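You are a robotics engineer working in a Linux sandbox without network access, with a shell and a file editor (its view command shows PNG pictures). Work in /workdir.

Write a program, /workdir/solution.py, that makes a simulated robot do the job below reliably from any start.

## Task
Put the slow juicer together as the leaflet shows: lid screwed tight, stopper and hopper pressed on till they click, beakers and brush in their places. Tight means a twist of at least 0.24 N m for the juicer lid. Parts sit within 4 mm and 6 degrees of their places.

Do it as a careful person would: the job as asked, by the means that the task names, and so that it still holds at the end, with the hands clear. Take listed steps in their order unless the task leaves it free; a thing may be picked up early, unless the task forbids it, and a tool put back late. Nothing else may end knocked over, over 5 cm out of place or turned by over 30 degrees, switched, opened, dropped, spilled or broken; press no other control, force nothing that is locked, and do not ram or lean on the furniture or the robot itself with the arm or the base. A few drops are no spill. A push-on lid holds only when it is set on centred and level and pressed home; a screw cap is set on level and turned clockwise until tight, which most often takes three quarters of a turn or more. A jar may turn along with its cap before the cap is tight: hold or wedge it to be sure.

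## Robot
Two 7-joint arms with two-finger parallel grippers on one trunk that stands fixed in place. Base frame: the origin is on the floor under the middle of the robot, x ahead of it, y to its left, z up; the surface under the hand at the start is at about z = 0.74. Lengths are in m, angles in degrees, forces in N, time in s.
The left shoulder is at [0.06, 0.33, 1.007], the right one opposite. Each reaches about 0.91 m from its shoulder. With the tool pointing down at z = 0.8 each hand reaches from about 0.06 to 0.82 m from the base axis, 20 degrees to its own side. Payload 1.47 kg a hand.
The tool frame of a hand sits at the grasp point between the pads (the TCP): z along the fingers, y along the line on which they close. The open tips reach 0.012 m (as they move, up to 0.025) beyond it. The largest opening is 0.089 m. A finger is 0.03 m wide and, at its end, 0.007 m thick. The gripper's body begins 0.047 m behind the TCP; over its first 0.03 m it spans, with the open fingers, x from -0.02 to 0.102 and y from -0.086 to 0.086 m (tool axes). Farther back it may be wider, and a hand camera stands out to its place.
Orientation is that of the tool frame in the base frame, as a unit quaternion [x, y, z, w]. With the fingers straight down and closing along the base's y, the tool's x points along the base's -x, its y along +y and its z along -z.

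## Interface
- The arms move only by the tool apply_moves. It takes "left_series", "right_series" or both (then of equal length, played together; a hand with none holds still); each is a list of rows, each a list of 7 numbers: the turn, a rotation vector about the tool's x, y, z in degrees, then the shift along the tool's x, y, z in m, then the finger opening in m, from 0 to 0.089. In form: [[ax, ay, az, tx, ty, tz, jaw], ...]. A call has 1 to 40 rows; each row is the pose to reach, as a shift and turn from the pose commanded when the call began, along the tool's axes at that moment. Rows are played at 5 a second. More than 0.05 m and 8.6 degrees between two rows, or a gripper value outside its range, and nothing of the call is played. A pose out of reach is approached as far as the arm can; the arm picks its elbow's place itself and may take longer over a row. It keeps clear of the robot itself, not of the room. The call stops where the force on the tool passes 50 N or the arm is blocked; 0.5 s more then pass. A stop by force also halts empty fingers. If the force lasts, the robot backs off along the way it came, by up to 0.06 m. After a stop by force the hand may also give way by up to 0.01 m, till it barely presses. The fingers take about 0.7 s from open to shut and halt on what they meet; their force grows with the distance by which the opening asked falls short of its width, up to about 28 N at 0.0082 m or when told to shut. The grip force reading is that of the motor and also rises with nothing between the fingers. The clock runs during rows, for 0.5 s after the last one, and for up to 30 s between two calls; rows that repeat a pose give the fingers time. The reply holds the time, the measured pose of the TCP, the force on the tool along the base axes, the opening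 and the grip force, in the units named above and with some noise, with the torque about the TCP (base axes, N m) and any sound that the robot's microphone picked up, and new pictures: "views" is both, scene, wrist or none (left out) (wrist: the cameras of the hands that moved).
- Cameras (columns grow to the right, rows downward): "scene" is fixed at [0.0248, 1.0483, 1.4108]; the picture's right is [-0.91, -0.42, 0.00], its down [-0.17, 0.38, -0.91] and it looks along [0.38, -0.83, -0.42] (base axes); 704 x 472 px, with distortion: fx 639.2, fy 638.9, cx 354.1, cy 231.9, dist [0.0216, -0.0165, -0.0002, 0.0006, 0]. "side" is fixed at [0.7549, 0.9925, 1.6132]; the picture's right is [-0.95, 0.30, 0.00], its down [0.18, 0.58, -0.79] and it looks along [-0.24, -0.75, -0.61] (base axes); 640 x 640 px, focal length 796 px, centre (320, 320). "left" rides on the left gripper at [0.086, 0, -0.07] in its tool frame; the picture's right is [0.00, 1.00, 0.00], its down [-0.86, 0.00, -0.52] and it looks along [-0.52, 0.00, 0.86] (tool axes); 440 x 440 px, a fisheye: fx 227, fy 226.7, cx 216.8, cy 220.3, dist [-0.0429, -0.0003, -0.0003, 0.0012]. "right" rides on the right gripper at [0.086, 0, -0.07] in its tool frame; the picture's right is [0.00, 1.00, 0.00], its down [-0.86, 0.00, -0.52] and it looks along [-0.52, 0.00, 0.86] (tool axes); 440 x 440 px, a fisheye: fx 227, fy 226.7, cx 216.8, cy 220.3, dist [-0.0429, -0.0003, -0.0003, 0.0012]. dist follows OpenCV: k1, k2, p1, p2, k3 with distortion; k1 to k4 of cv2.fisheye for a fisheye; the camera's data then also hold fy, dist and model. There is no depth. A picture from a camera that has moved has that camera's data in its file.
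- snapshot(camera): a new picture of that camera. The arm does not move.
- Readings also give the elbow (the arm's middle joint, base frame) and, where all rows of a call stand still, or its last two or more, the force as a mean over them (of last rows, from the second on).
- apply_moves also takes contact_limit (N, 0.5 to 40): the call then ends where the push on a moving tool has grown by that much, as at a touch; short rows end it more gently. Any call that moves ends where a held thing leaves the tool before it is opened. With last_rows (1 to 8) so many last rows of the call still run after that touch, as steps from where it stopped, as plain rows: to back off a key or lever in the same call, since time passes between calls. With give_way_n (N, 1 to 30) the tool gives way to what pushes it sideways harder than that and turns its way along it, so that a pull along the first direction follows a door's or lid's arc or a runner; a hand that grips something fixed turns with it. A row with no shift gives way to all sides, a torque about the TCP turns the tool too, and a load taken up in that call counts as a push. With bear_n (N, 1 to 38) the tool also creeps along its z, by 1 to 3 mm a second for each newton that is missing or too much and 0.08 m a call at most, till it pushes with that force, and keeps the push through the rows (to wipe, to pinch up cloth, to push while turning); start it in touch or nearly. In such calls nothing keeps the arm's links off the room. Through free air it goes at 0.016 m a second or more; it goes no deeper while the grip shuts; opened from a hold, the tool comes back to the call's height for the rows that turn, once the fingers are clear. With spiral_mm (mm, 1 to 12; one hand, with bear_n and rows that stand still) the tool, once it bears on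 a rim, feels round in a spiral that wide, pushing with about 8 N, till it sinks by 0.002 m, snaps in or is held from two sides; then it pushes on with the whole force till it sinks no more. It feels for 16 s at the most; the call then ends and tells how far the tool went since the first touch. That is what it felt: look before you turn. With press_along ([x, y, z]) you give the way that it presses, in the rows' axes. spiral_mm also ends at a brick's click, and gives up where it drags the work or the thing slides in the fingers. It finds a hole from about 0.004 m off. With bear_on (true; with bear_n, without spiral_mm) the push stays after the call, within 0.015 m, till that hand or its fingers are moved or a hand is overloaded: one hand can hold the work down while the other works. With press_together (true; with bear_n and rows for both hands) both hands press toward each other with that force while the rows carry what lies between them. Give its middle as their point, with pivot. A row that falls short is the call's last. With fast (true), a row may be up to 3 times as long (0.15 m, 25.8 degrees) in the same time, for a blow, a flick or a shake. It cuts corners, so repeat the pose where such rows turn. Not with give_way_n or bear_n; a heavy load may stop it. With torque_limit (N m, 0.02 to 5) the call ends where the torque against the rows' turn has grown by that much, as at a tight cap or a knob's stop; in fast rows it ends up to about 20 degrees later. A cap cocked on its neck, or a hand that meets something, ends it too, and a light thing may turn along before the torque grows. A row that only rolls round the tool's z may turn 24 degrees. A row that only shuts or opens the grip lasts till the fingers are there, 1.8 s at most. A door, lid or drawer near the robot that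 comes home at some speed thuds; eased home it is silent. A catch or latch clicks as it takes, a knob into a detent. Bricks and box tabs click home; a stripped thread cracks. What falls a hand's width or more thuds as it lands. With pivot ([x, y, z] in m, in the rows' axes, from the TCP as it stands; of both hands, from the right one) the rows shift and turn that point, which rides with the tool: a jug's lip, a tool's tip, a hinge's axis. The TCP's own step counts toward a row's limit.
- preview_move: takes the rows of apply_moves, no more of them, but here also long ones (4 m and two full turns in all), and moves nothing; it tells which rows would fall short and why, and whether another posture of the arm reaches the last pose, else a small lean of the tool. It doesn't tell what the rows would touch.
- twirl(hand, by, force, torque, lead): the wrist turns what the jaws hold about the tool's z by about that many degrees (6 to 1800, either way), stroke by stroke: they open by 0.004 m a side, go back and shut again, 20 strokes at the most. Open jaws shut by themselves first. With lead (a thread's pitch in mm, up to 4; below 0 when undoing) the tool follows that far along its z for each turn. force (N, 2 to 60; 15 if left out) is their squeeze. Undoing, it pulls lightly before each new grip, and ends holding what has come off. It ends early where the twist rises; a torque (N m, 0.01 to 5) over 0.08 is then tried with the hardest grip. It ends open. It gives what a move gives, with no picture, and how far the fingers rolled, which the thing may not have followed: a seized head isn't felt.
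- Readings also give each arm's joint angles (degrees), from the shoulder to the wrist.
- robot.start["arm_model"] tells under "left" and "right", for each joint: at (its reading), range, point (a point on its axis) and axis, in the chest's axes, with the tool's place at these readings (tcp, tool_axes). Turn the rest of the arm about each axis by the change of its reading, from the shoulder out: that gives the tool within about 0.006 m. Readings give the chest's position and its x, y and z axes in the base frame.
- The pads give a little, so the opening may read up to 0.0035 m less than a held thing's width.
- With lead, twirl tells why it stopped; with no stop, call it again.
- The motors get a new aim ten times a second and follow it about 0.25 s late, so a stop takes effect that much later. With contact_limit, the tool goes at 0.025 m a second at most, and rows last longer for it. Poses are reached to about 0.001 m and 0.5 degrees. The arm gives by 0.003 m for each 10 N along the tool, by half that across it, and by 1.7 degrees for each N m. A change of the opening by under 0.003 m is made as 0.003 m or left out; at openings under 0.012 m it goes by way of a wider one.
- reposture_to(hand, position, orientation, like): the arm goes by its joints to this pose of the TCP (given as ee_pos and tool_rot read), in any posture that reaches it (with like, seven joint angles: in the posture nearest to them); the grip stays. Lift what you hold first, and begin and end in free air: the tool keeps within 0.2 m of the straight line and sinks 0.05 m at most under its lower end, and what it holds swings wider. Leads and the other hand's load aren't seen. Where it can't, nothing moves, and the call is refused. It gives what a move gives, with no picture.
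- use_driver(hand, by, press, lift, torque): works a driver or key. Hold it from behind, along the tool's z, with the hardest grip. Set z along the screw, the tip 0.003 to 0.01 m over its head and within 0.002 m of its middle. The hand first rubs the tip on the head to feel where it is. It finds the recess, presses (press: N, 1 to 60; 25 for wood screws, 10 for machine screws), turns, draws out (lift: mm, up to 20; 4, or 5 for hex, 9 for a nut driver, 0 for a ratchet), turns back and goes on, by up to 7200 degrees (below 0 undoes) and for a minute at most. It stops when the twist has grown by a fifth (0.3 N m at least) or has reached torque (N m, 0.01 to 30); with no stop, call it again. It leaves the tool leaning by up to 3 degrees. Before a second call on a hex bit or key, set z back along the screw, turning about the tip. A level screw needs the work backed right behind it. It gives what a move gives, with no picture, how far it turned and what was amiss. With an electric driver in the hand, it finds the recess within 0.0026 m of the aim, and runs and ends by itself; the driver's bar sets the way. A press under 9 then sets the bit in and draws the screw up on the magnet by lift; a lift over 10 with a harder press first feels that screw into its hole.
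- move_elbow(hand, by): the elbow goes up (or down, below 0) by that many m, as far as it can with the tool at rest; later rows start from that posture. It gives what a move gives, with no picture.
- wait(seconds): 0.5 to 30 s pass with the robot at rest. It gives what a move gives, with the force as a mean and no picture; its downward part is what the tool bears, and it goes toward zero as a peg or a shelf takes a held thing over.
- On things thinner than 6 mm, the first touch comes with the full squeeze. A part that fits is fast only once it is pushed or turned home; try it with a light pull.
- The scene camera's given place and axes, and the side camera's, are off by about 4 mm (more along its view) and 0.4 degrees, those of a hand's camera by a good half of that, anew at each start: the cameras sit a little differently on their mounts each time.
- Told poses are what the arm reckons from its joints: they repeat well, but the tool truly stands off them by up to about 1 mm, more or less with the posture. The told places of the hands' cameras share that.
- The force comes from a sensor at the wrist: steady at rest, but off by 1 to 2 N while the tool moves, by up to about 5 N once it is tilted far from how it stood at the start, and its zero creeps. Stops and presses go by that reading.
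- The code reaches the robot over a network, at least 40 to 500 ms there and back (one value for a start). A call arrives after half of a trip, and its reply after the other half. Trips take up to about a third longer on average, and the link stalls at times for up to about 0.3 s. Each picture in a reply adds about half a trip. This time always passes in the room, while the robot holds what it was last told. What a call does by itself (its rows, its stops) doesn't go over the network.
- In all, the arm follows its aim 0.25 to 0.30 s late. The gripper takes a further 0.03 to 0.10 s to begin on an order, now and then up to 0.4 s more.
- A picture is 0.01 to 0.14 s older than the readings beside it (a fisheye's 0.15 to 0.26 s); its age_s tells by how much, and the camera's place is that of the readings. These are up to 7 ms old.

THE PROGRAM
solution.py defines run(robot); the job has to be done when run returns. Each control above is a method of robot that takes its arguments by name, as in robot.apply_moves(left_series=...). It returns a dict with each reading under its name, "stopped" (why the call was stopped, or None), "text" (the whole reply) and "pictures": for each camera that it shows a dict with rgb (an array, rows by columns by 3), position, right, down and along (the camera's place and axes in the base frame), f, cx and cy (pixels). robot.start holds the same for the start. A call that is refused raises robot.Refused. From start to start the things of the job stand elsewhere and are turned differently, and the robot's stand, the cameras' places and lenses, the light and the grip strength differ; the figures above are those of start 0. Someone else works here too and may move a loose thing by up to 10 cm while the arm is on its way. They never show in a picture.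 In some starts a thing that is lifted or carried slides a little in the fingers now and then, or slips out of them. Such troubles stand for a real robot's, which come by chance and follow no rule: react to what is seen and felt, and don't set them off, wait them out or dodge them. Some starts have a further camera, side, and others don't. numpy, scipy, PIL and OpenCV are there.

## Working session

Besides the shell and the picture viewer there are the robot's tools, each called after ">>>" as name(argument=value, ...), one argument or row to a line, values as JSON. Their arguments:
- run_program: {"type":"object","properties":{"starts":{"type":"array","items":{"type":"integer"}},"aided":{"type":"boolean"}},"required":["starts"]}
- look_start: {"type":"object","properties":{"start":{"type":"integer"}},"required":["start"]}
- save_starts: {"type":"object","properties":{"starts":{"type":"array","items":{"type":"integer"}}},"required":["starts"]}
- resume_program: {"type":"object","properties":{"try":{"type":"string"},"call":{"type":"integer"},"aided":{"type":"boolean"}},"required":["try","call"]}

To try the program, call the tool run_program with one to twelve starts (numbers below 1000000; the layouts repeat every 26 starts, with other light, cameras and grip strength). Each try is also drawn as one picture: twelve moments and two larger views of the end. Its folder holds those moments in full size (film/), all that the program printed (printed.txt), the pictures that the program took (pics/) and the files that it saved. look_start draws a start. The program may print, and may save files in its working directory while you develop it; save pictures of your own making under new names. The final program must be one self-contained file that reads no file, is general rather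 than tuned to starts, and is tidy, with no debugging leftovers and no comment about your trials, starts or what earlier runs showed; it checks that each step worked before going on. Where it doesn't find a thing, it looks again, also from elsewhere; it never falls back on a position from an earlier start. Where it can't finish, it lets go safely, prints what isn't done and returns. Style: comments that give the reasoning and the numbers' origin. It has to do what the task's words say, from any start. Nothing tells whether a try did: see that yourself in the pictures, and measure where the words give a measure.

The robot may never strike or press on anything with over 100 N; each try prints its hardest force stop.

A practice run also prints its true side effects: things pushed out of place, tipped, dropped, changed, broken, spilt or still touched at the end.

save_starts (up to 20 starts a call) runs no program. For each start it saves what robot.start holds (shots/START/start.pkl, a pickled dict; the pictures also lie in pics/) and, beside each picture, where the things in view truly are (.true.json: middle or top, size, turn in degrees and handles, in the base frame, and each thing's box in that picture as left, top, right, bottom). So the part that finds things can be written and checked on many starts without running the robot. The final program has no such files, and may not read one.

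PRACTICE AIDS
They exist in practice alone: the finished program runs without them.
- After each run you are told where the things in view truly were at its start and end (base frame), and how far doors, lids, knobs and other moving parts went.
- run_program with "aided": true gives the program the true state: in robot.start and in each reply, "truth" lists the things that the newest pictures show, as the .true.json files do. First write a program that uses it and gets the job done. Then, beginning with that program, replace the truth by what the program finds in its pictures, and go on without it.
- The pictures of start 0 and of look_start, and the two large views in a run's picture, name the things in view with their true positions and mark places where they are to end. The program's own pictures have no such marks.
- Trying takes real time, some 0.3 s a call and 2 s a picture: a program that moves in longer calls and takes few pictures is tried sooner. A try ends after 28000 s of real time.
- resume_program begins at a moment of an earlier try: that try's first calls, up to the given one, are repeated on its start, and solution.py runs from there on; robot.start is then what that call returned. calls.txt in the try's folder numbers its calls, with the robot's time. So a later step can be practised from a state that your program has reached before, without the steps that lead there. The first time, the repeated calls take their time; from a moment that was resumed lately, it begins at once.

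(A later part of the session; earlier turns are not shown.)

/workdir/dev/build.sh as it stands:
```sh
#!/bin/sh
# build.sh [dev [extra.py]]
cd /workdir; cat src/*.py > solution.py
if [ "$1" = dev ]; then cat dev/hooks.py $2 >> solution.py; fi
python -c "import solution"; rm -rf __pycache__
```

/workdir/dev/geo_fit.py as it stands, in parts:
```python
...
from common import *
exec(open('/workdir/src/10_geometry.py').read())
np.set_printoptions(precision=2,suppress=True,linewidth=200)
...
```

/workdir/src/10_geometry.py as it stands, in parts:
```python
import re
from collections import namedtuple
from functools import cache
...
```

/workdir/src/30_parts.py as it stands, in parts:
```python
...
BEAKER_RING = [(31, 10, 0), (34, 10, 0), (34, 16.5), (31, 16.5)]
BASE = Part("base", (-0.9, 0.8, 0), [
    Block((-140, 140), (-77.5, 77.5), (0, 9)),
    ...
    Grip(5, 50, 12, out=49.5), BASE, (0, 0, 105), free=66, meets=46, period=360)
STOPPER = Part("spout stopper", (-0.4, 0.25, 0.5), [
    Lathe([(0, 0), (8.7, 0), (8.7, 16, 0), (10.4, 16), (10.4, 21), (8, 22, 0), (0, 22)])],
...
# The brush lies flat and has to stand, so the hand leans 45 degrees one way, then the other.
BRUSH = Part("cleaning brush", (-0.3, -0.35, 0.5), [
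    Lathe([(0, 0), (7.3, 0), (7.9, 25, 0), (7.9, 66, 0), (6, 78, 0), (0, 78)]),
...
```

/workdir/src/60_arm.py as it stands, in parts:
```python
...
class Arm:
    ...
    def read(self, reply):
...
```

```bash
cd /workdir && cat src/70_job.py dev/hooks.py dev/fake.py dev/p1.py dev/pr.sh dev/resume.py dev/show.py
```

```text
# ---------------------------------------------------------------------------
# The job
# ---------------------------------------------------------------------------

TRIES = 9                                 # for each part
TOUCH = 4                                 # N; the force reading wanders by 2 N on the move
FEEL = 2 * MM                             # a row this short ends gently at a touch
LID_TORQUE = 0.38                         # N m: the 0.24 asked for, and half as much again
LID_PITCH = 4                             # mm a turn: the lid sinks 2 mm in its half turn


class Job:
    def __init__(self, robot):
        self.robot, self.world = robot, World()
        self.arms = [Arm(robot, side, self.world) for side in ("left", "right")]
        self.arms[0].other, self.arms[1].other = self.arms[::-1]
        self.planner = Planner(self.world, self.arms)
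        self.scout = Scout(self.world, self.arms, self.planner)
        self.fastened = set()
        self.misses = 0                   # tries at putting a part with the present grip

    # -- taking and letting go

    def enter(self, arm, tool):
        """Bring the open fingers round a part, feeling for anything in their way."""
        if not arm.move(tool @ shift(z=-BACK), tool, contact_limit=TOUCH + 2):
            arm.move(arm.aim @ shift(z=-BACK))
            raise Setback("the fingers met something")

    def leave(self, arm, jaw):
        if arm.held:
            self.world.at[arm.held], arm.held = arm.T @ arm.hold, None
        arm.set_jaw(jaw)
        arm.move(arm.aim @ shift(z=-BACK), step=0.012)

    def lift(self, part, options):
        world, grip = self.world, part.grip
        arm, k = self.planner.begin(options, grip.open)
        self.scout.confirm_near(arm.look(), part)
        back = world.at[part] @ grip.tools[k] @ shift(z=-BACK)
        if apart(back, arm.aim)[0] > 0.03:
            arm.move(back, contact_limit=TOUCH + 2)
            self.scout.confirm([arm.look()], part)
        self.enter(arm, world.at[part] @ grip.tools[k])
        arm.set_jaw(0)
        # Shutting has drawn the part to the middle. It still rests, so its height is known.
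        seen = sight_resting([arm.look()], part, world.at[part], self.scout.scene(part), 2)
        if not seen.sure or abs(arm.width - grip.width) > min(5 * MM, grip.width * 0.6):
            self.leave(arm, grip.open)
            raise Setback(f"the fingers missed the {part.name}")
        del world.at[part]
        arm.held, arm.hold, self.misses = part, inverse(arm.T) @ seen.T, 0
        high = shift(z=rise_from(part, seen.T)) @ arm.aim
        arm.move(shift(z=0.015) @ arm.aim, step=5 * MM)
        arm.move(high, step=0.012)
        return arm

    def places_aside(self, part):
        spot = pose(self.world.free_spot(part) - TABLE * UP)
        lying = [spot @ turn("z", heading) @ part.on_side for heading in AROUND[::3]]
        return lying if part is BRUSH else [spot @ part.upright] + lying

    def take(self, part):
        """Take a part so that it can go on its seat; failing that, first to where there is room."""
        planner, world = self.planner, self.world
        target = shift(z=part.proud + part.drop) @ world.seat(part)
        if options := planner.grips(part, target, spin_costs(part)):
            return self.lift(part, options)
        source = world.at[part]
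        for place in self.places_aside(part):
            world.at[part] = place
            onward = planner.grips(part, target, spin_costs(part))
            world.at[part] = source
            if onward and (options := planner.grips(part, place, 0)):
                self.set_aside(self.lift(part, options), [place])
                return self.lift(part, planner.grips(part, target, spin_costs(part)))
        world.lose(part, source)
        raise Setback(f"no hand can get at the {part.name}")

    def hover(self, arm, target, spin_cost, height):
        """Carry the held part to a height over a target. Gives the spin chosen, or None."""
        spins = np.array([turn("z", yaw) for yaw in AROUND])
        tools = target @ spins @ inverse(arm.hold)
        paths, cost = self.planner.grip_visits(arm.held, target, shift(z=2 * MM) @ tools)
        if options := self.planner.options(paths[:, ::-1], cost + spin_cost, [arm]):
            _, k = self.planner.begin(options, 0)
            if apart(shift(z=height) @ tools[k], arm.aim)[0] > 0.01:
                if not arm.move(shift(z=height) @ tools[k], contact_limit=TOUCH):
                    arm.move(paths[k, -1])
                    raise Setback(f"the {arm.held.name} met something on its way down")
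            return spins[k]
        return None

    def set_aside(self, arm, places):
        part = arm.held
        for place in places:
            if (spin := self.hover(arm, place, 0, 0.025)) is not None:
                self.scout.see_held(arm, arm.look())
                tool = place @ spin @ inverse(arm.hold)
                arm.move(shift(z=0.015) @ tool, shift(z=-0.01) @ tool, step=FEEL, contact_limit=TOUCH)
                self.leave(arm, part.grip.open)
                self.world.at[part] = place @ spin
                return
        raise Setback(f"no way to set the {part.name} down")

    def put(self, arm):
        world, part = self.world, arm.held

        def tool():
            return shift(z=part.proud + part.drop) @ world.seat(part) @ spin @ inverse(arm.hold)

        def stuck():
            return arm.T[2, 3] - tool()[2, 3] > 3.5 * MM

        self.misses += 1
        free = part.free - part.drop
        for _ in range(3):
            spin = self.hover(arm, shift(z=part.proud + part.drop) @ world.seat(part), spin_costs(part), free)
            if spin is None:
                raise Setback(f"the {part.name} sits askew in the fingers")
            # Part and host are measured in one picture, so the camera's own error drops out.
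            before, view = tool(), arm.look()
            self.scout.see_held(arm, view)
            self.scout.confirm([view], part.host, 2)
            if np.less(apart(before, tool()), (4 * MM, 4)).all():
                break
        arm.clicked = False
        arm.move(shift(z=free - 8 * MM) @ tool())
        if arm.move(shift(z=part.meets - part.drop + 6 * MM) @ tool(), contact_limit=TOUCH):
            arm.move(shift(z=0 if part.drop else -5 * MM) @ tool(), step=FEEL, contact_limit=TOUCH)
        if stuck():
            self.scout.see_held(arm, arm.look())
        if stuck():
            arm.bear_down(4)
        if stuck():
            arm.bear_down(6, spiral_mm=4)
        if stuck():
            arm.move(shift(z=free + tool()[2, 3] - arm.T[2, 3]) @ arm.aim, step=0.008)
            raise Setback(f"the {part.name} does not go down")
        if arm.clicked:
            self.fastened |= {part} & {STOPPER, HOPPER}
        self.leave(arm, part.grip.open)
        self.scout.check_place(arm.look(), part, shift(z=part.proud) @ world.seat(part) @ spin)

    # -- fastening

    def touch(self, arm, tool):
        arm.move(shift(z=0.012) @ tool, contact_limit=TOUCH)
        if arm.move(shift(z=-8 * MM) @ tool, step=FEEL, contact_limit=TOUCH - 1):
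            self.leave(arm, arm.jaw)
            raise Setback("the fingertips found nothing to press on")

    def press_home(self, arm, tool):
        """Press harder and harder until it clicks; push fits take up to about 35 N."""
        arm.clicked = False
        self.touch(arm, tool)
        for newtons in (12, 20, 29, 38):
            if not arm.clicked:
                arm.bear_down(newtons)
        self.leave(arm, arm.jaw)
        if not arm.clicked:
            raise Setback("no click was heard")

    def press_stopper(self):
        """The spout overhangs the base, so the other hand holds the bowl's far side down."""
        planner = self.planner
        presses, press_cost = planner.touch_visits(STOPPER, ON_STOPPER)
        holds, hold_cost = planner.touch_visits(BOWL, ON_BOWL)
        hold_cost -= ON_BOWL.tools[:, 0, 3] / 0.02              # the longer the lever, the better
        pairs = []
        for press in planner.options(presses, press_cost, self.arms):
            pairs += [(press, hold) for hold in planner.options(holds, hold_cost, [press.arm.other], press.q)[:1]]
            if len(pairs) == 8:
                break
        if not pairs:
            raise Setback("there is no room for both hands")
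        press, hold = min(pairs, key=lambda pair: pair[0].cost + pair[1].cost)
        planner.begin([hold], 0)
        press.arm.set_jaw(0)
        press.arm.travel(press.q)
        self.touch(hold.arm, holds[hold.index, 2])
        try:
            # 38 N at 22 mm outside the bowl's foot is matched by 15 N even at its side.
            hold.arm.bear_down(15, bear_on=True)
            self.press_home(press.arm, presses[press.index, 2])
        finally:
            self.leave(hold.arm, 0)
        return press.arm

    def press_hopper(self):
        paths, cost = self.planner.touch_visits(HOPPER, ON_HOPPER)
        arm, k = self.planner.begin(self.planner.options(paths, cost, self.arms), ON_HOPPER.jaw)
        self.scout.confirm([arm.look()], HOPPER, 2)
        self.press_home(arm, self.world.at[HOPPER] @ ON_HOPPER.tools[k])
        return arm

    def screw_lid(self):
        """Turn the lid clockwise by its chute; the lug in the base's fork holds the bowl."""
        tools = LID.grip.tools[:len(AROUND)]                    # those along the lid's axis
        paths = visits(self.world.at[LID] @ tools, LID.grip.open)
        options = self.planner.options(paths, np.zeros(len(paths)), self.arms)
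        arm, k = self.planner.begin(options, LID.grip.open)
        self.scout.confirm([arm.look()], LID, 2)
        self.enter(arm, self.world.at[LID] @ tools[k])
        # The second call tries the twist once more with a fresh grip, after any play has gone.
        for by in (720, 45):
            arm.call("twirl", None, hand=arm.side, by=by, torque=LID_TORQUE, lead=LID_PITCH)
        tight, arm.jaw = "rose to the torque" in arm.text, arm.width
        self.leave(arm, LID.grip.open)
        if not tight:
            raise Setback("the lid did not come tight")
        return arm

    def turn_brush(self):
        """Turn the standing brush by its head until the bristles face as in the leaflet."""
        world, grip = self.world, BRUSH_HEAD
        tools, rank = grip.tools[::6], grip.rank[::6]           # pads on the head's flat sides
        for _ in range(4):
            T = world.at[BRUSH]
            wrong = yaw_of(inverse(world.seat(BRUSH)) @ T)
            if abs(wrong) < 3:
                break
            for angle in (-wrong, -wrong / 2):
                arc = np.array([turn("z", angle * k / 4) for k in range(1, 5)])
                turned = T @ arc @ tools[:, None]
                paths = np.hstack([visits(T @ tools, grip.open)[:, :3], turned,
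                                   turned[:, -1:] @ shift(z=-BACK)])
                cost = self.planner.hand_cost(BRUSH, paths, grip.open, grip.open) + rank
                if options := self.planner.options(paths, cost, self.arms):
                    break
            arm, k = self.planner.begin(options, grip.open)
            self.enter(arm, paths[k, 2])
            arm.set_jaw(0)
            turned = arm.move(*paths[k, 3:-1], contact_limit=2 * TOUCH)
            world.at[BRUSH] = T @ turn("z", angle if turned else yaw_of(inverse(T) @ arm.T @ inverse(tools[k])))
            self.leave(arm, grip.open)
            self.scout.check_place(arm.look(), BRUSH, world.at[BRUSH])

    # -- the whole

    def assemble(self, part):
        """One try at bringing a part home, from whatever state things are in."""
        world = self.world
        for lost in (BASE, *STEPS):
            if lost in world.lost:
                self.scout.hunt(lost)
        holder = next((arm for arm in self.arms if arm.held), None)
        if holder and (holder.held is not part or self.misses >= 2):
            holder = self.set_aside(holder, self.places_aside(holder.held))
        if part not in world.fitted:
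            self.fastened.discard(part)
            self.put(holder or self.take(part))
        fasten = {STOPPER: self.press_stopper, LID: self.screw_lid, HOPPER: self.press_hopper}.get(part)
        if fasten and part not in self.fastened:
            arm = fasten()
            self.fastened.add(part)
            world.fitted.discard(part)
            self.scout.check_place(arm.look(), part, world.at[part])
            world.at[part][2, 3] = world.seat(part)[2, 3]
        if part is BRUSH:
            self.turn_brush()
        self.fastened.add(part)

    def undone(self):
        return [part for part in STEPS if part not in self.world.fitted & self.fastened]

    def attempt(self, action, *arguments):
        try:
            action(*arguments)
        except (Setback, self.robot.Refused) as setback:
            print(f"Setback: {setback}")

    def run(self):
        self.scout.survey()
        tries = Counter()
        while (undone := self.undone()) and tries[undone[0]] < TRIES:
            self.planner.whim = max(0, tries[undone[0]] - 1)
            tries[undone[0]] += 1
            self.attempt(self.assemble, undone[0])
        for arm in self.arms:
            if arm.held:
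                self.attempt(self.set_aside, arm, self.places_aside(arm.held))
            self.attempt(arm.rest)
        if undone:
            print("Not done:", ", ".join(part.name for part in undone))
        else:
            print("The juicer is put together.")


def run(robot):
    Job(robot).run()


# ===== DEV HOOKS =====
import pickle, sys, time, traceback
np.set_printoptions(precision=1, suppress=True, linewidth=200)
TRUE_NAME = {'base': 'juicer base'}
ALL = {p.name: p for p in (BASE,) + STEPS}
LOG = []
STATE = {'truth': None, 'n': 0, 'pic': 0, 't': 0, 'job': None}
OFFS = {'juicing bowl': (-0.0015, 0.0095), 'cleaning brush': (0, 0.0035), 'auger': (0.0005, 0.00085)}
def true_of(part, truth=None):
    for t in (truth or STATE['truth'] or []):
        if t['name'] == TRUE_NAME.get(part.name, part.name): return t
def centre_of(part, T):
    return carry(T, np.array([*OFFS.get(part.name, (0, 0)), part.solid.height / 2]))[0]
def true_pose(part, t):
    T = turn('z', t['yaw'])
    if part is BRUSH and t['tilt'] > 45: T = T @ turn('x', -90) @ turn('z', 90)
    T[:3, 3] = t['centre'] - centre_of(part, T)
    return T
def descr(part, T):
    c = centre_of(part, T); t = true_of(part)
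    s = f"c={c*1e3} yaw={yaw_of(T):.1f} tilt={tilt_of(T):.1f}"
    if t: s += f" | err={(c-t['centre'])*1e3} tyaw={t['yaw']} ttilt={t['tilt']}"
    return s
class Spy:
    def __init__(s, r): s.r = r; s.start = r.start; s.Refused = r.Refused
    def __getattr__(s, name):
        def call(**kw):
            try: rep = getattr(s.r, name)(**kw); STATE['n'] += 1
            except s.Refused as e:
                print('REFUSED', name, e, {k: np.round(v, 3).tolist() if isinstance(v, list) else v for k, v in kw.items()}); raise
            STATE['t'] = rep.get('time', STATE['t'])
            if name == 'snapshot':
                STATE['truth'] = rep.get('truth'); return rep
            side = kw.get('hand') or ('left' if 'left_series' in kw else 'right' if 'right_series' in kw else STATE.get('side', 'left')); STATE['side'] = side
            extra = [l for l in rep['text'].split('\n') if l and not l.startswith(('time', 'left_', 'right_', 'chest', 'pictures')) and 'joints allow' not in l]
            opts = {k: (len(v) if k.endswith('series') else v) for k, v in kw.items() if k not in ('hand', 'position', 'orientation', 'like', 'press_along', 'seconds')}
            print(f"    #{STATE['n']} t={rep['time']:.1f} {name[:5]} {side[0]} p={np.array(rep[side+'_ee_pos'])*1e3} F={rep[side+'_wrist_force']} M={rep[side+'_torque']} w={rep[side+'_width']*1e3:.1f} q={np.round(rep[side+'_joint angles']).astype(int).tolist()} {opts} {extra or ''}")
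            return rep
        return call
def wrap_method(cls, name, after):
    f = getattr(cls, name)
    def g(self, *a, **k):
        t = time.process_time(); r = f(self, *a, **k); after(self, r, time.process_time() - t, *a); return r
    setattr(cls, name, g)
def _look(arm, view, dt, *a):
    w = arm.world
    LOG.append(dict(n=STATE['n'], side=arm.side, tool=arm.T, jaw=arm.width, mount=arm.mount, truth=STATE['truth'], at={p.name: T for p, T in w.at.items()},
                    held=arm.held and arm.held.name, hold=arm.hold, fitted=[p.name for p in w.fitted], lost={p.name: T for p, T in w.lost.items()}, wall=w.wall, leaflet=w.leaflet,
                    mounts={a.side: a.mount for a in (arm, arm.other)}, jaws={a.side: a.jaw for a in (arm, arm.other)}, cam={k: v for k, v in view.picture.items() if k != 'rgb'}))
def brief(p, r): return f"{p.name} s={r.score:.2f} h={r.shade:.2f} n={r.count} {'' if r.sure else 'UNSURE '}{descr(p, r.T)}"
def wrap_fn(name, after):
    f = globals()[name]
    def g(*a, **k):
        r = f(*a, **k); after(r, sys._getframe(1).f_code.co_name, *a); return r
    globals()[name] = g
def install():
    wrap_method(Arm, 'look', _look)
    wrap_fn('sight_resting', lambda r, by, v, p, *a: print(f"  {by} {brief(p, r)}"))
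    wrap_fn('sight_either', lambda r, by, v, p, T, *a: print(f"  {by} {brief(p, r)} d={apart(T, r.T)[0]*1e3:.1f}"))
    wrap_method(Planner, 'grips', lambda j, r, dt, p, *a: print(f"PLAN {p.name} " + (f"cost={r[0].cost:.1f} {r[0].arm.side} lean={180-tilt_of(p.grip.tools[r[0].index]):.0f}" if r else 'none') + f" {dt:.1f}s"))
    wrap_method(Scout, 'find_room', lambda j, r, dt, *a: print(f"ROOM wall={j.world.wall:.3f} leaflet={j.world.leaflet[:2,3]*1e3} {yaw_of(j.world.leaflet):.1f}"))
    wrap_method(Scout, 'hunt', lambda j, r, dt, p: print(f"HUNT {p.name} {descr(p, j.world.at[p])} {dt:.0f}s"))
def restore(job, l):
    w = job.world; w.at = {ALL[n]: T for n, T in l['at'].items()}; w.fitted = {ALL[n] for n in l['fitted']}; w.wall, w.leaflet = l['wall'], l['leaflet']
    STATE['n'] = l['n']; job.fastened = set(w.fitted); w.lost = {ALL[n]: T for n, T in l.get('lost', {}).items()}
    for a in job.arms:
        a.mount, a.jaw = l['mounts'][a.side], l['jaws'][a.side]
        if a.side == l['side'] and l['held']: a.held, a.hold = ALL[l['held']], l['hold']
    return job.arms[l['side'] == 'right']
RESUME = None
_run = run
def run(robot):
    install()
    try:
        spy = Spy(robot)
        if RESUME:
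            l, st = pickle.loads(__import__('base64').b64decode(RESUME))
            spy.start = {**st, **robot.wait(seconds=0.5)}; job = Job(spy); arm = restore(job, l); STATE['n'] += 1
            go_on(job, arm)
        else:
            _run(spy)
    except Exception:
        print(traceback.format_exc())
    try: pickle.dump([robot.snapshot(camera=c).get('truth') for c in ('scene', 'right')], open('end.pkl', 'wb'))
    except Exception: pass
    pickle.dump(LOG, open('log.pkl', 'wb'))
    print('cpu', time.process_time()); print(' ' * 2600)
# kinematic stand-in for the robot: tests the planner offline
import sys,glob; sys.path.insert(0,'/workdir/dev')
from common import truth,start,sheet,loadpics
for f in sorted(glob.glob('/workdir/src/*.py'))+['/workdir/dev/hooks.py']: exec(compile(open(f).read(),f,'exec'))
class Fake:
    class Refused(Exception): pass
    def __init__(s,n):
        s.start=start(n); s.K={k:Chain(s.start,k) for k in ('left','right')}; s.q={k:s.K[k].rest for k in s.K}; s.w={k:OPEN for k in s.K}; s.t=0; s.job=None; s.calls=0
    def T(s,k): return s.K[k].forward(s.q[k][None])[0][0]
    def rep(s):
        r=dict(stopped=None,text='',time=s.t); s.calls+=1
        for k in s.K:
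            T=s.T(k); r.update({k+'_ee_pos':T[:3,3],k+'_tool_rot':Rotation.from_matrix(T[:3,:3]).as_quat(),k+'_joint angles':np.degrees(s.q[k]),k+'_width':s.w[k],k+'_wrist_force':[0,0,0],k+'_torque':[0,0,0]})
        return r
    def wait(s,seconds): s.t+=seconds; return s.rep()
    def reposture_to(s,hand,position,orientation,like):
        s.t+=1.2+np.abs(np.radians(like)-s.q[hand]).max()/0.9; s.q[hand]=np.radians(like); return s.rep()
    def twirl(s,**kw): s.t+=15; return dict(s.rep(),text='rose to the torque')
    def apply_moves(s,**kw):
        for k in s.K:
            if k+'_series' in kw:
                T=s.T(k)
                for row in kw[k+'_series']:
                    q,ok=s.K[k].solve(s.q[k][None],(T@small(np.r_[row[3:6],np.radians(row[:3])]))[None],rounds=9); s.q[k]=q[0]; s.t+=0.2
                    if not ok[0]: print('   !! short')
                    s.w[k]=max(row[6],s.part.grip.width if row[6]==0 and s.part else 0)
        s.t+=0.5; return dict(s.rep(),stopped='touch' if kw.get('contact_limit')==3 else None,text='heard: snap' if kw.get('bear_n',0)>10 else '')
def make(n):
    r=Fake(n); j=Job(r); tr=truth(n)
    for p in ALL.values():
        t=true_of(p,tr)
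        if t:
            j.world.at[p]=T=true_pose(p,t)
            if p is not BRUSH: T[2,3]=TABLE
    y=[t for t in tr if t['name']=='juicer leaflet']
    y=y[0]['centre'][1] if y else {15:-.08,19:-.08,13:-.13,14:-.13,22:-.13}.get(n,-.03)
    j.world.leaflet=standing(0.815,y)@LEAFLET_LEAN; j.world.wall=y-0.47
    j.world.fitted.add(BASE)
    return r,j

class Seen:
    def __init__(s,views,part,T,*a): s.T=T; s.sure=True; s.merit=1
def blind():
    Arm.look=lambda s:None; globals().update(sight_resting=Seen,sight_either=Seen); Scout.confirm_near=lambda *a:None
exec(open('/workdir/dev/fake.py').read()); blind()
wrap_method(Job,'lift',lambda j,arm,dt,p,o: out.append(f"{p.name.split()[-1][:3]}:{arm.side[0]}{180-tilt_of(p.grip.tools[o[0].index]):.0f}/{o[0].cost:.0f}"))
for n in map(int,sys.argv[1:]) if len(sys.argv)>1 else range(26):
    r,j=make(n); out=[]; t0=time.time()
    for p in STEPS:
        r.part=p
        if p not in j.world.at: out.append(p.name[-4:]+':?'); j.world.at[p]=j.world.seat(p); j.world.fitted.add(p)
        try: j.assemble(p)
        except Setback as e:
            out.append(f'[{p.name}: {e}]')
            for a in j.arms: a.held=None
            j.world.at[p]=j.world.seat(p); j.world.fitted.add(p); j.world.lost={}
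    print(n,' '.join(out),f'T={r.t:.0f} calls={r.calls} cpu={time.time()-t0:.0f}',flush=True)
#!/bin/sh
# pr.sh RUN : compact print-out
sed -e 's/ q=\[[^]]*\]//; s/_series//; s/: the force on the tool changed by as much as was asked.*/ TOUCH/; s/; the commanded pose[^]]*//; s/  */ /g; s/contact_limit/cl/; s/'"'"'\(left\|right\)'"'"': //' /workdir/runs/$(printf %03d $1)_*/printed.txt | sed "s/'size': [^]]*\], //g; s/'name': //g; s/, 'foot_top_z'[^}]*//g"
# resume.py RUN CALL extra.py : dev build that goes on from the look with that call number; extra.py defines go_on(job, arm)
import sys,glob,pickle,base64,os
d=glob.glob(f'/workdir/runs/{int(sys.argv[1]):03d}_*')[0]; L=pickle.load(open(d+'/log.pkl','rb'))
l=[l for l in L if l['n']==int(sys.argv[2])][0]
st=pickle.load(open(f"/workdir/shots/{int(''.join(c for c in d.split('start')[1].split('_')[0] if c.isdigit()))%26}/start.pkl",'rb')); st={k:st[k] for k in ('arm_model','chest position','chest axes')}
os.system(f'/workdir/dev/build.sh dev {sys.argv[3]}')
open('/workdir/solution.py','a').write(f"\nRESUME = {base64.b64encode(pickle.dumps((l,st)))!r}\n")
# show.py run i j k ... : wrist pictures (index into the run's log) with the believed edges drawn
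import sys,glob; sys.path.insert(0,'/workdir/dev')
from common import truth,start,sheet,loadpics
for f in sorted(glob.glob('/workdir/src/*.py'))+['/workdir/dev/hooks.py']: exec(compile(open(f).read(),f,'exec'))
import json
def load(run):
    d=glob.glob(f'/workdir/runs/{int(run):03d}_*')[0]; L=pickle.load(open(d+'/log.pkl','rb'))
    fs=[f for f in sorted(glob.glob(d+'/pics/*.png')) if f.endswith(('left.png','right.png'))]
    pos=[np.array(json.load(open(f[:-4]+'.json'))['position']) for f in fs]; i=0
    for l in L:
        while i<len(fs) and norm(pos[i]-l['cam']['position'])>2e-4: i+=1
        l['file']=fs[i] if i<len(fs) else None; i+=1
    return L
def view_of(l,mount=None):
    return View(dict(l['cam'],rgb=cv2.imread(l['file'])[...,::-1].copy()),l['mount'] if mount is None else mount,l['tool'],l['jaw'])
def scene_of(l):
    at={ALL[n]:T for n,T in l['at'].items()}
    if l['held']: at[ALL[l['held']]]=l['tool']@l['hold']
    return at
def draw(v,at,parts=None,k=1.5,focus=None,size=None,mask=True):
    size=size or int(440*k); c=np.array([220,220.])
    if focus is not None:
        a=v.project(carry(at[focus],focus.solid.points)); c=(a.min(0)+a.max(0))/2; k=size/((a.max(0)-a.min(0)).max()+24)
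    M=np.array([[-k,0,size/2+k*c[0]],[0,-k,size/2+k*c[1]]])
    im=cv2.warpAffine(v.picture['rgb'][...,::-1],M,(size,size),flags=cv2.INTER_CUBIC); im=(255*(im/255.)**0.75).astype(np.uint8)
    if mask: cv2.drawContours(im,cv2.findContours(np.uint8(cv2.warpAffine(v.usable,M,(size,size))>.5),cv2.RETR_LIST,cv2.CHAIN_APPROX_NONE)[0],-1,(255,0,255))
    for p in (at if parts is None else parts):
        P,D=v.edges(p.solid,at[p],[(o.solid,T) for o,T in at.items() if o is not p])
        if len(P):
            for q in v.project(carry(at[p],P))@M[:,:2].T+M[:,2]: cv2.circle(im,(int(round(q[0]*8)),int(round(q[1]*8))),6,(0,255,255),-1,cv2.LINE_AA,3)
    return im
if __name__=='__main__' and sys.argv[0].endswith('show.py'):
    L=load(sys.argv[1]); ims=[]
    for i in map(int,sys.argv[2:]):
        l=L[i]; im=draw(view_of(l),scene_of(l),k=1.4); cv2.putText(im,f"{i%len(L)} #{l['n']}",(4,16),0,0.6,(0,255,0)); ims.append(im)
    sheet(ims,min(3,len(ims)))
```

```bash
cd /workdir && python - <<'EOF'
import re
def sub(f,a,b):
    s=open(f).read(); assert a in s,(f,a); open(f,'w').write(s.replace(a,b))
sub('src/10_geometry.py','from collections import namedtuple','from collections import Counter, namedtuple')
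sub('src/30_parts.py','(-0.9, 0.8, 0)','(-1.1, 0.98, 0)')
sub('src/30_parts.py','(-0.3, -0.35, 0.5)','(-0.32, -0.44, 0.54)')
sub('src/30_parts.py','(-0.4, 0.25, 0.5)','(-0.35, 0.35, 0.62)')
EOF
cat dev/common.py; cat dev/d1.py dev/f1.py dev/col.py; ls runs; dev/build.sh dev && echo ok
```

```text
import json,glob,pickle,numpy as np,cv2
def truth(s):
    T={}
    for f in glob.glob(f'/workdir/shots/{s}/pics/*.true.json'):
        for t in json.load(open(f))['things']:
            T[(t['name'],tuple(t['centre']))]=t
    return list(T.values())
def start(s): return pickle.load(open(f'/workdir/shots/{s}/start.pkl','rb'))
def project(cam,P):
    P=np.asarray(P,float); d=P-cam['position']
    x=d@cam['right']; y=d@cam['down']; z=d@cam['along']
    fy=cam.get('fy',cam['f'])
    if cam.get('model')=='fisheye':
        r=np.hypot(x,y)+1e-12; th=np.arctan2(r,z); k=cam['dist']; t2=th*th
        td=th*(1+t2*(k[0]+t2*(k[1]+t2*(k[2]+t2*k[3]))))
        u=td*x/r; v=td*y/r
    else:
        u=x/z; v=y/z
        if 'dist' in cam:
            k=cam['dist']; r2=u*u+v*v; g=1+r2*(k[0]+r2*(k[1]+r2*k[4]))
            u,v=u*g+2*k[2]*u*v+k[3]*(r2+2*u*u), v*g+k[2]*(r2+2*v*v)+2*k[3]*u*v
    return np.stack([cam['cx']+cam['f']*u,cam['cy']+fy*v],-1)
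def ray(cam,uv):
    uv=np.asarray(uv,float); fy=cam.get('fy',cam['f'])
    u=(uv[...,0]-cam['cx'])/cam['f']; v=(uv[...,1]-cam['cy'])/fy
    if cam.get('model')=='fisheye':
        td=np.hypot(u,v)+1e-12; th=td.copy(); k=cam['dist']
        for _ in range(10):
            t2=th*th; th=td/(1+t2*(k[0]+t2*(k[1]+t2*(k[2]+t2*k[3]))))
        x=np.sin(th)*u/td; y=np.sin(th)*v/td; z=np.cos(th)
    else:
        x,y=u,v
        if 'dist' in cam:
            k=cam['dist']
            for _ in range(8):
                r2=x*x+y*y; g=1+r2*(k[0]+r2*(k[1]+r2*k[4]))
                x,y=(u-2*k[2]*x*y-k[3]*(r2+2*x*x))/g,(v-k[2]*(r2+2*y*y)-2*k[3]*x*y)/g
        z=np.ones_like(x)
    d=np.multiply.outer(x,cam['right'])+np.multiply.outer(y,cam['down'])+np.multiply.outer(z,cam['along'])
    return d/np.linalg.norm(d,axis=-1,keepdims=True)
def onplane(cam,uv,z):
    d=ray(cam,uv); t=(z-cam['position'][2])/d[...,2]
    return cam['position']+d*np.asarray(t)[...,None]
def tri(obs):
    A=np.zeros((3,3));b=np.zeros(3)
    for cam,uv in obs:
        d=ray(cam,uv); M=np.eye(3)-np.outer(d,d); A+=M; b+=M@cam['position']
    return np.linalg.solve(A,b)
def loadpics(run,cams=('left','right')):
    out=[]
    for f in sorted(glob.glob(f'/workdir/runs/{run}*/pics/*.png')):
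        if not any(f.endswith(c+'.png') for c in cams): continue
        c=json.load(open(f[:-4]+'.json'))
        for k in ('position','right','down','along'): c[k]=np.array(c[k])
        c['rgb']=cv2.imread(f)[...,::-1].copy(); c['file']=f; c['name']=f.split('/')[-1][:-4]
        out.append(c)
    return out
def topview(cam,z=0.74,x0=-0.1,x1=1.2,y0=-0.8,y1=0.7,res=0.002,grid=0.1):
    xs=np.arange(x1,x0,-res); ys=np.arange(y1,y0,-res)
    Y,X=np.meshgrid(ys,xs); uv=project(cam,np.stack([X,Y,np.full_like(X,z)],-1)).astype(np.float32)
    im=cv2.remap(cam['rgb'],uv[...,0],uv[...,1],cv2.INTER_CUBIC)[...,::-1].copy()
    if grid:
        for x in np.arange(np.ceil(x0/grid)*grid,x1,grid):
            r=int(round((x1-x)/res)); cv2.line(im,(0,r),(im.shape[1],r),(0,200,200),1); cv2.putText(im,f'{x:.2f}',(0,r-2),0,0.4,(0,255,255))
        for y in np.arange(np.ceil(y0/grid)*grid,y1,grid):
            r=int(round((y1-y)/res)); cv2.line(im,(r,0),(r,im.shape[0]),(0,200,200),1); cv2.putText(im,f'{y:.2f}',(r+1,10),0,0.4,(0,255,255))
    return im
def sheet(ims,n,name='v/a.png'):
    h=max(i.shape[0] for i in ims); w=max(i.shape[1] for i in ims)
    ims=[cv2.copyMakeBorder(i,0,h-i.shape[0],0,w-i.shape[1],0) for i in ims]
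    while len(ims)%n: ims.append(np.zeros_like(ims[0]))
    cv2.imwrite('/workdir/'+name,np.vstack([np.hstack(ims[i:i+n]) for i in range(0,len(ims),n)]))
def planeview(cam,o,ex,ey,u0,u1,v0,v1,res=0.00025,gamma=0.7,grid=0.01):
    us=np.arange(u0,u1,res); vs=np.arange(v1,v0,-res); U,V=np.meshgrid(us,vs)
    X=np.array(o)+U[...,None]*np.array(ex)+V[...,None]*np.array(ey)
    uv=project(cam,X).astype(np.float32)
    im=cv2.remap(cam['rgb'],uv[...,0],uv[...,1],cv2.INTER_CUBIC)[...,::-1]
    im=(255*(im/255.)**gamma).astype(np.uint8).copy()
    for u in np.arange(np.ceil(u0/grid),u1/grid):
        c=int(round((u*grid-u0)/res))
        if u%2==0: cv2.putText(im,f'{u*grid*1000:.0f}',(c-8,10),0,0.35,(0,255,255))
        for v in np.arange(np.ceil(v0/grid),v1/grid):
            r=int(round((v1-v*grid)/res)); cv2.drawMarker(im,(c,r),(0,255,255),cv2.MARKER_CROSS,3 if u and v else 7)
            if u==0: cv2.putText(im,f'{v*grid*1000:.0f}',(0,r+4),0,0.35,(0,255,255))
    return im
def axisview(cam,c,w=0.06,h=0.11,z0=-0.02,**k):
    d=np.array(c[:2])-cam['position'][:2]; d/=np.linalg.norm(d)
    return planeview(cam,[c[0],c[1],0.74],[d[1],-d[0],0],[0,0,1],-w,w,z0,h,**k)
exec(open('/workdir/dev/col.py').read())
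if len(sys.argv)<2:
    pass
cells=np.array([(x,y,0) for x in np.arange(.27,.82,CELL) for y in np.arange(-.57,.45,CELL)])
def test(name,vs,at):
    out=[]; t0=time.time(); others=[]
    for p in (BASE,BOWL,LID,WIPER,PULP,STRAINER,HOPPER,AUGER,JUICE,PUSHER,SIEVE,BRUSH,STOPPER):
        t=time.time()
        S=search(vs,p,[p.upright if p is not BRUSH else p.on_side],cells,others)
        if p not in at: continue
        others.append((p.solid,at[p]))
        e=lambda s:norm(carry(s[0].T,p.solid.middle*[0,0,1])-carry(at[p],p.solid.middle*[0,0,1]))[0]*1e3
        if not S: out.append(p.name[-5:]+' none'); continue
        s=S[0]; a=wrap(yaw_of(inverse(at[p])@s[0].T),p.period or 1e-3); f=[x for x in S if e(x)>8]
        out.append(f"{p.name[-5:]} {s[0].score:.2f}/{s[1]:.2f}"+(f" !{e(s):.0f},{a:.0f}" if e(s)>6 or abs(a)>8 else '')+(f"({f[0][0].score:.2f}/{f[0][1]:.2f})" if f else ''))
    print(name,'; '.join(out).replace('0.','.'),f'{time.time()-t0:.0f}s',flush=True)
if len(sys.argv)<2:
    L=load(14); test('survey',[view_of(l) for l in L[:8]],start_scene(0)[1])
for n in sys.argv[1:]: test(n,*start_scene(int(n)))
# convergence of the wide fit from perturbed poses, on logged held looks
exec(open('/workdir/dev/show.py').read())
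rng=np.random.default_rng(1)
for run in sys.argv[1:]:
  for l in load(run):
    if not l['held'] or l['tool'][2,3]<0.86: continue
    p=ALL[l['held']]; v=view_of(l); at=scene_of(l); oth=[(o.solid,T) for o,T in at.items() if o is not p]; t=true_of(p,l['truth']); fr=l['tool']@p.grip.point
    sp=twist(2.5,1,5,5 if p.grip.by_wall else 1.5,7,4 if p.period or p.grip.by_wall else 0); out=[]; t0=time.time()
    for k in range(6):
        T=fr@small(sp*rng.normal(size=6)*(k>0))@inverse(fr)@at[p]
        s=fit([v],p.solid,T,oth,fr,sp); s=fit([v],p.solid,s.T,oth,fr,sp/3); out.append(f"{s.score:.2f}/{norm(centre_of(p,s.T)-t['centre'])*1e3:.1f}")
    print(l['n'],p.name,*out,f'{(time.time()-t0)/6:.2f}s')
exec(open('/workdir/dev/show.py').read())
def start_scene(n):
    st=start(n); tr=truth(n); at={}
    for p in ALL.values():
        t=true_of(p,tr)
        if t:
            at[p]=T=true_pose(p,t)
            if p is not BRUSH: T[2,3]=TABLE
    vs=[View(st['pictures'][s],np.zeros(6),pose(st[s+'_ee_pos'],Rotation.from_quat(st[s+'_tool_rot']).as_matrix()),OPEN) for s in ('left','right')]
    return vs,at
002_start1
004_start5
005_start5
006_start14
007_start14
008_start0
009_start0
010_start0
011_start0
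012_start0
013_start0
014_start0
015_start0
016_start0
017_start0
ok
```

>>> run_program(
  starts=[1,2,3,4],
  aided=true,
)

```text
start 1: the program ran to its end; ended at 654 s after 366 calls; force stops 0; side effects: none; picture: runs/018_start1/film.png
truly, at the start (base frame, m): juicer base middle [0.583, -0.022, 0.815], turned -86.0 degrees; juice beaker middle [0.34, 0.05, 0.775], turned -180.0 degrees; pulp beaker middle [0.518, -0.39, 0.775], turned 49.0 degrees; foam sieve middle [0.439, 0.154, 0.753], turned -87.0 degrees; juicing bowl middle [0.594, 0.265, 0.771], turned -114.0 degrees; wiper frame middle [0.423, -0.207, 0.77], turned -175.0 degrees; strainer cone middle [0.544, -0.282, 0.775], turned -105.0 degrees; auger middle [0.737, -0.066, 0.782], turned 125.0 degrees; food pusher middle [0.764, -0.229, 0.788], turned 143.0 degrees; cleaning brush middle [0.428, 0.027, 0.748], turned 3.0 degrees; spout stopper middle [0.635, -0.198, 0.751], turned -42.0 degrees; juicer lid middle [0.758, -0.363, 0.787], turned 84.0 degrees; juicer hopper middle [0.852, 0.253, 0.761], turned -97.0 degrees; feeder flower middle [0.485, 0.415, 0.746], turned -44.0 degrees; bee guard middle [0.555, 0.415, 0.748], turned 90.0 degrees; bee guard middle [0.625, 0.415, 0.748], turned 90.0 degrees
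truly, at the end (base frame, m): juicer base middle [0.583, -0.022, 0.815], turned -86.0 degrees; juice beaker middle [0.576, 0.073, 0.787], turned 151.0 degrees; pulp beaker middle [0.59, -0.118, 0.787], turned 18.0 degrees; foam sieve middle [0.439, 0.154, 0.753], turned -87.0 degrees; juicing bowl middle [0.594, 0.265, 0.771], turned -114.0 degrees; wiper frame middle [0.423, -0.207, 0.77], turned -175.0 degrees; strainer cone middle [0.544, -0.282, 0.775], turned -105.0 degrees; auger middle [0.737, -0.066, 0.782], turned 125.0 degrees; food pusher middle [0.764, -0.229, 0.788], turned 143.0 degrees; cleaning brush middle [0.428, 0.027, 0.748], turned 3.0 degrees; spout stopper middle [0.635, -0.198, 0.751], turned -42.0 degrees; juicer lid middle [0.758, -0.363, 0.787], turned 84.0 degrees; juicer hopper middle [0.852, 0.253, 0.761], turned -97.0 degrees; feeder flower middle [0.485, 0.415, 0.746], turned -44.0 degrees; feeder flower middle [0.485, 0.485, 0.746], turned -67.0 degrees; bee guard middle [0.555, 0.415, 0.748], turned 90.0 degrees

start 2: the program ran to its end; ended at 601 s after 302 calls; force stops 0; side effects: none; picture: runs/018_start2/film.png
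truly, at the start (base frame, m): juicer base middle [0.59, -0.03, 0.815], turned -90.0 degrees; juice beaker middle [0.424, 0.244, 0.775], turned 60.0 degrees; pulp beaker middle [0.367, -0.167, 0.775], turned -138.0 degrees; foam sieve middle [0.366, 0.06, 0.753], turned 1.0 degrees; juicing bowl middle [0.638, 0.248, 0.771], turned -88.0 degrees; wiper frame middle [0.369, -0.385, 0.77], turned 26.0 degrees; strainer cone middle [0.566, -0.268, 0.775], turned -98.0 degrees; auger middle [0.746, 0.034, 0.782], turned 70.0 degrees; food pusher middle [0.723, -0.253, 0.788], turned 131.0 degrees; cleaning brush middle [0.457, 0.049, 0.748], turned 24.0 degrees; spout stopper middle [0.494, 0.257, 0.751], turned -94.0 degrees; juicer lid middle [0.724, -0.391, 0.787], turned 82.0 degrees; juicer hopper middle [0.76, 0.185, 0.761], turned 90.0 degrees; feeder flower middle [0.485, 0.415, 0.746], turned -44.0 degrees; bee guard middle [0.555, 0.415, 0.748], turned 90.0 degrees; bee guard middle [0.625, 0.415, 0.748], turned 90.0 degrees
truly, at the end (base frame, m): juicer base middle [0.59, -0.03, 0.815], turned -90.0 degrees; juice beaker middle [0.661, 0.054, 0.78], turned -110.0 degrees; pulp beaker middle [0.399, -0.068, 0.775], turned -57.0 degrees; foam sieve middle [0.366, 0.06, 0.753], turned 1.0 degrees; juicing bowl middle [0.638, 0.248, 0.771], turned -88.0 degrees; wiper frame middle [0.369, -0.385, 0.77], turned 26.0 degrees; strainer cone middle [0.566, -0.268, 0.775], turned -98.0 degrees; auger middle [0.746, 0.034, 0.782], turned 70.0 degrees; food pusher middle [0.723, -0.253, 0.788], turned 131.0 degrees; cleaning brush middle [0.457, 0.049, 0.748], turned 24.0 degrees; spout stopper middle [0.494, 0.257, 0.751], turned -94.0 degrees; juicer lid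 middle [0.724, -0.391, 0.787], turned 82.0 degrees; juicer hopper middle [0.76, 0.185, 0.761], turned 90.0 degrees; feeder flower middle [0.485, 0.415, 0.746], turned -44.0 degrees; feeder flower middle [0.485, 0.485, 0.746], turned -67.0 degrees; bee guard middle [0.555, 0.415, 0.748], turned 90.0 degrees

start 3: the program ran to its end; ended at 1475 s after 704 calls; force stops 0; side effects: sj auger is still touched; picture: runs/018_start3/film.png
truly, at the start (base frame, m): juicer base middle [0.594, -0.018, 0.815], turned -90.0 degrees; juice beaker middle [0.309, 0.176, 0.775], turned 174.0 degrees; pulp beaker middle [0.587, -0.221, 0.775], turned 118.0 degrees; foam sieve middle [0.424, 0.2, 0.753], turned -132.0 degrees; juicing bowl middle [0.614, 0.255, 0.771], turned -83.0 degrees; wiper frame middle [0.463, -0.38, 0.77], turned 85.0 degrees; strainer cone middle [0.306, -0.194, 0.775], turned 51.0 degrees; auger middle [0.743, -0.169, 0.782], turned 13.0 degrees; food pusher middle [0.609, -0.353, 0.788], turned -167.0 degrees; cleaning brush middle [0.426, -0.009, 0.748], turned 34.0 degrees; spout stopper middle [0.72, 0.076, 0.751], turned -80.0 degrees; juicer lid middle [0.802, -0.373, 0.787], turned -95.0 degrees; juicer hopper middle [0.751, 0.2, 0.761], turned 91.0 degrees; feeder flower middle [0.485, 0.415, 0.746], turned -44.0 degrees; bee guard middle [0.555, 0.415, 0.748], turned 90.0 degrees; bee guard middle [0.625, 0.415, 0.748], turned 90.0 degrees
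truly, at the end (base frame, m): juicer base middle [0.476, 0.063, 0.815], turned 27.0 degrees; juice beaker middle [0.391, 0.018, 0.787], turned -16.0 degrees; pulp beaker middle [0.562, 0.108, 0.787], turned 110.0 degrees; foam sieve middle [0.392, 0.018, 0.817], turned 111.0 degrees; juicing bowl middle [0.467, 0.067, 0.876], turned 60.0 degrees; wiper frame middle [0.475, 0.064, 0.888], turned -109.0 degrees; strainer cone middle [0.3, 0.166, 0.775], turned 41.0 degrees; auger middle [0.283, -0.328, 1.0], turned 47.0 degrees; food pusher middle [0.609, -0.353, 0.788], turned -167.0 degrees; cleaning brush middle [0.21, -0.161, 0.748], turned -75.0 degrees; spout stopper middle [0.439, 0.0, 0.878], turned 67.0 degrees; juicer lid middle [0.802, -0.373, 0.787], turned -95.0 degrees; juicer hopper middle [0.751, 0.2, 0.761], turned 91.0 degrees; feeder flower middle [0.485, 0.415, 0.746], turned -44.0 degrees; feeder flower middle [0.485, 0.485, 0.746], turned -67.0 degrees; bee guard middle [0.555, 0.415, 0.748], turned 90.0 degrees

start 4: the program ran to its end; ended at 767 s after 393 calls; force stops 0; side effects: none; picture: runs/018_start4/film.png
truly, at the start (base frame, m): juicer base middle [0.643, 0.028, 0.815], turned 9.0 degrees; juice beaker middle [0.382, -0.055, 0.775], turned 95.0 degrees; pulp beaker middle [0.42, -0.159, 0.775], turned -46.0 degrees; foam sieve middle [0.432, 0.235, 0.753], turned 129.0 degrees; juicing bowl middle [0.644, 0.237, 0.771], turned -90.0 degrees; wiper frame middle [0.401, -0.294, 0.77], turned -146.0 degrees; strainer cone middle [0.554, -0.263, 0.775], turned 140.0 degrees; auger middle [0.512, -0.148, 0.782], turned -178.0 degrees; food pusher middle [0.769, -0.302, 0.788], turned -118.0 degrees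; cleaning brush middle [0.449, -0.004, 0.748], turned 13.0 degrees; spout stopper middle [0.519, 0.311, 0.751], turned -9.0 degrees; juicer lid middle [0.711, -0.415, 0.787], turned -7.0 degrees; juicer hopper middle [0.76, 0.185, 0.761], turned 90.0 degrees
truly, at the end (base frame, m): juicer base middle [0.643, 0.028, 0.815], turned 9.0 degrees; juice beaker middle [0.549, 0.012, 0.787], turned 137.0 degrees; pulp beaker middle [0.737, 0.044, 0.787], turned -37.0 degrees; foam sieve middle [0.549, 0.01, 0.817], turned 99.0 degrees; juicing bowl middle [0.639, 0.036, 0.876], turned 9.0 degrees; wiper frame middle [0.401, -0.294, 0.77], turned -146.0 degrees; strainer cone middle [0.554, -0.263, 0.775], turned 140.0 degrees; auger middle [0.512, -0.148, 0.782], turned -178.0 degrees; food pusher middle [0.769, -0.302, 0.788], turned -118.0 degrees; cleaning brush middle [0.449, -0.004, 0.748], turned 13.0 degrees; spout stopper middle [0.518, 0.306, 0.751], turned -11.0 degrees; juicer lid middle [0.711, -0.415, 0.787], turned -7.0 degrees; juicer hopper middle [0.76, 0.185, 0.761], turned 90.0 degrees; feeder flower middle [0.485, 0.415, 0.746], turned -44.0 degrees; feeder flower middle [0.485, 0.485, 0.746], turned -67.0 degrees; bee guard middle [0.555, 0.415, 0.748], turned 90.0 degrees
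```

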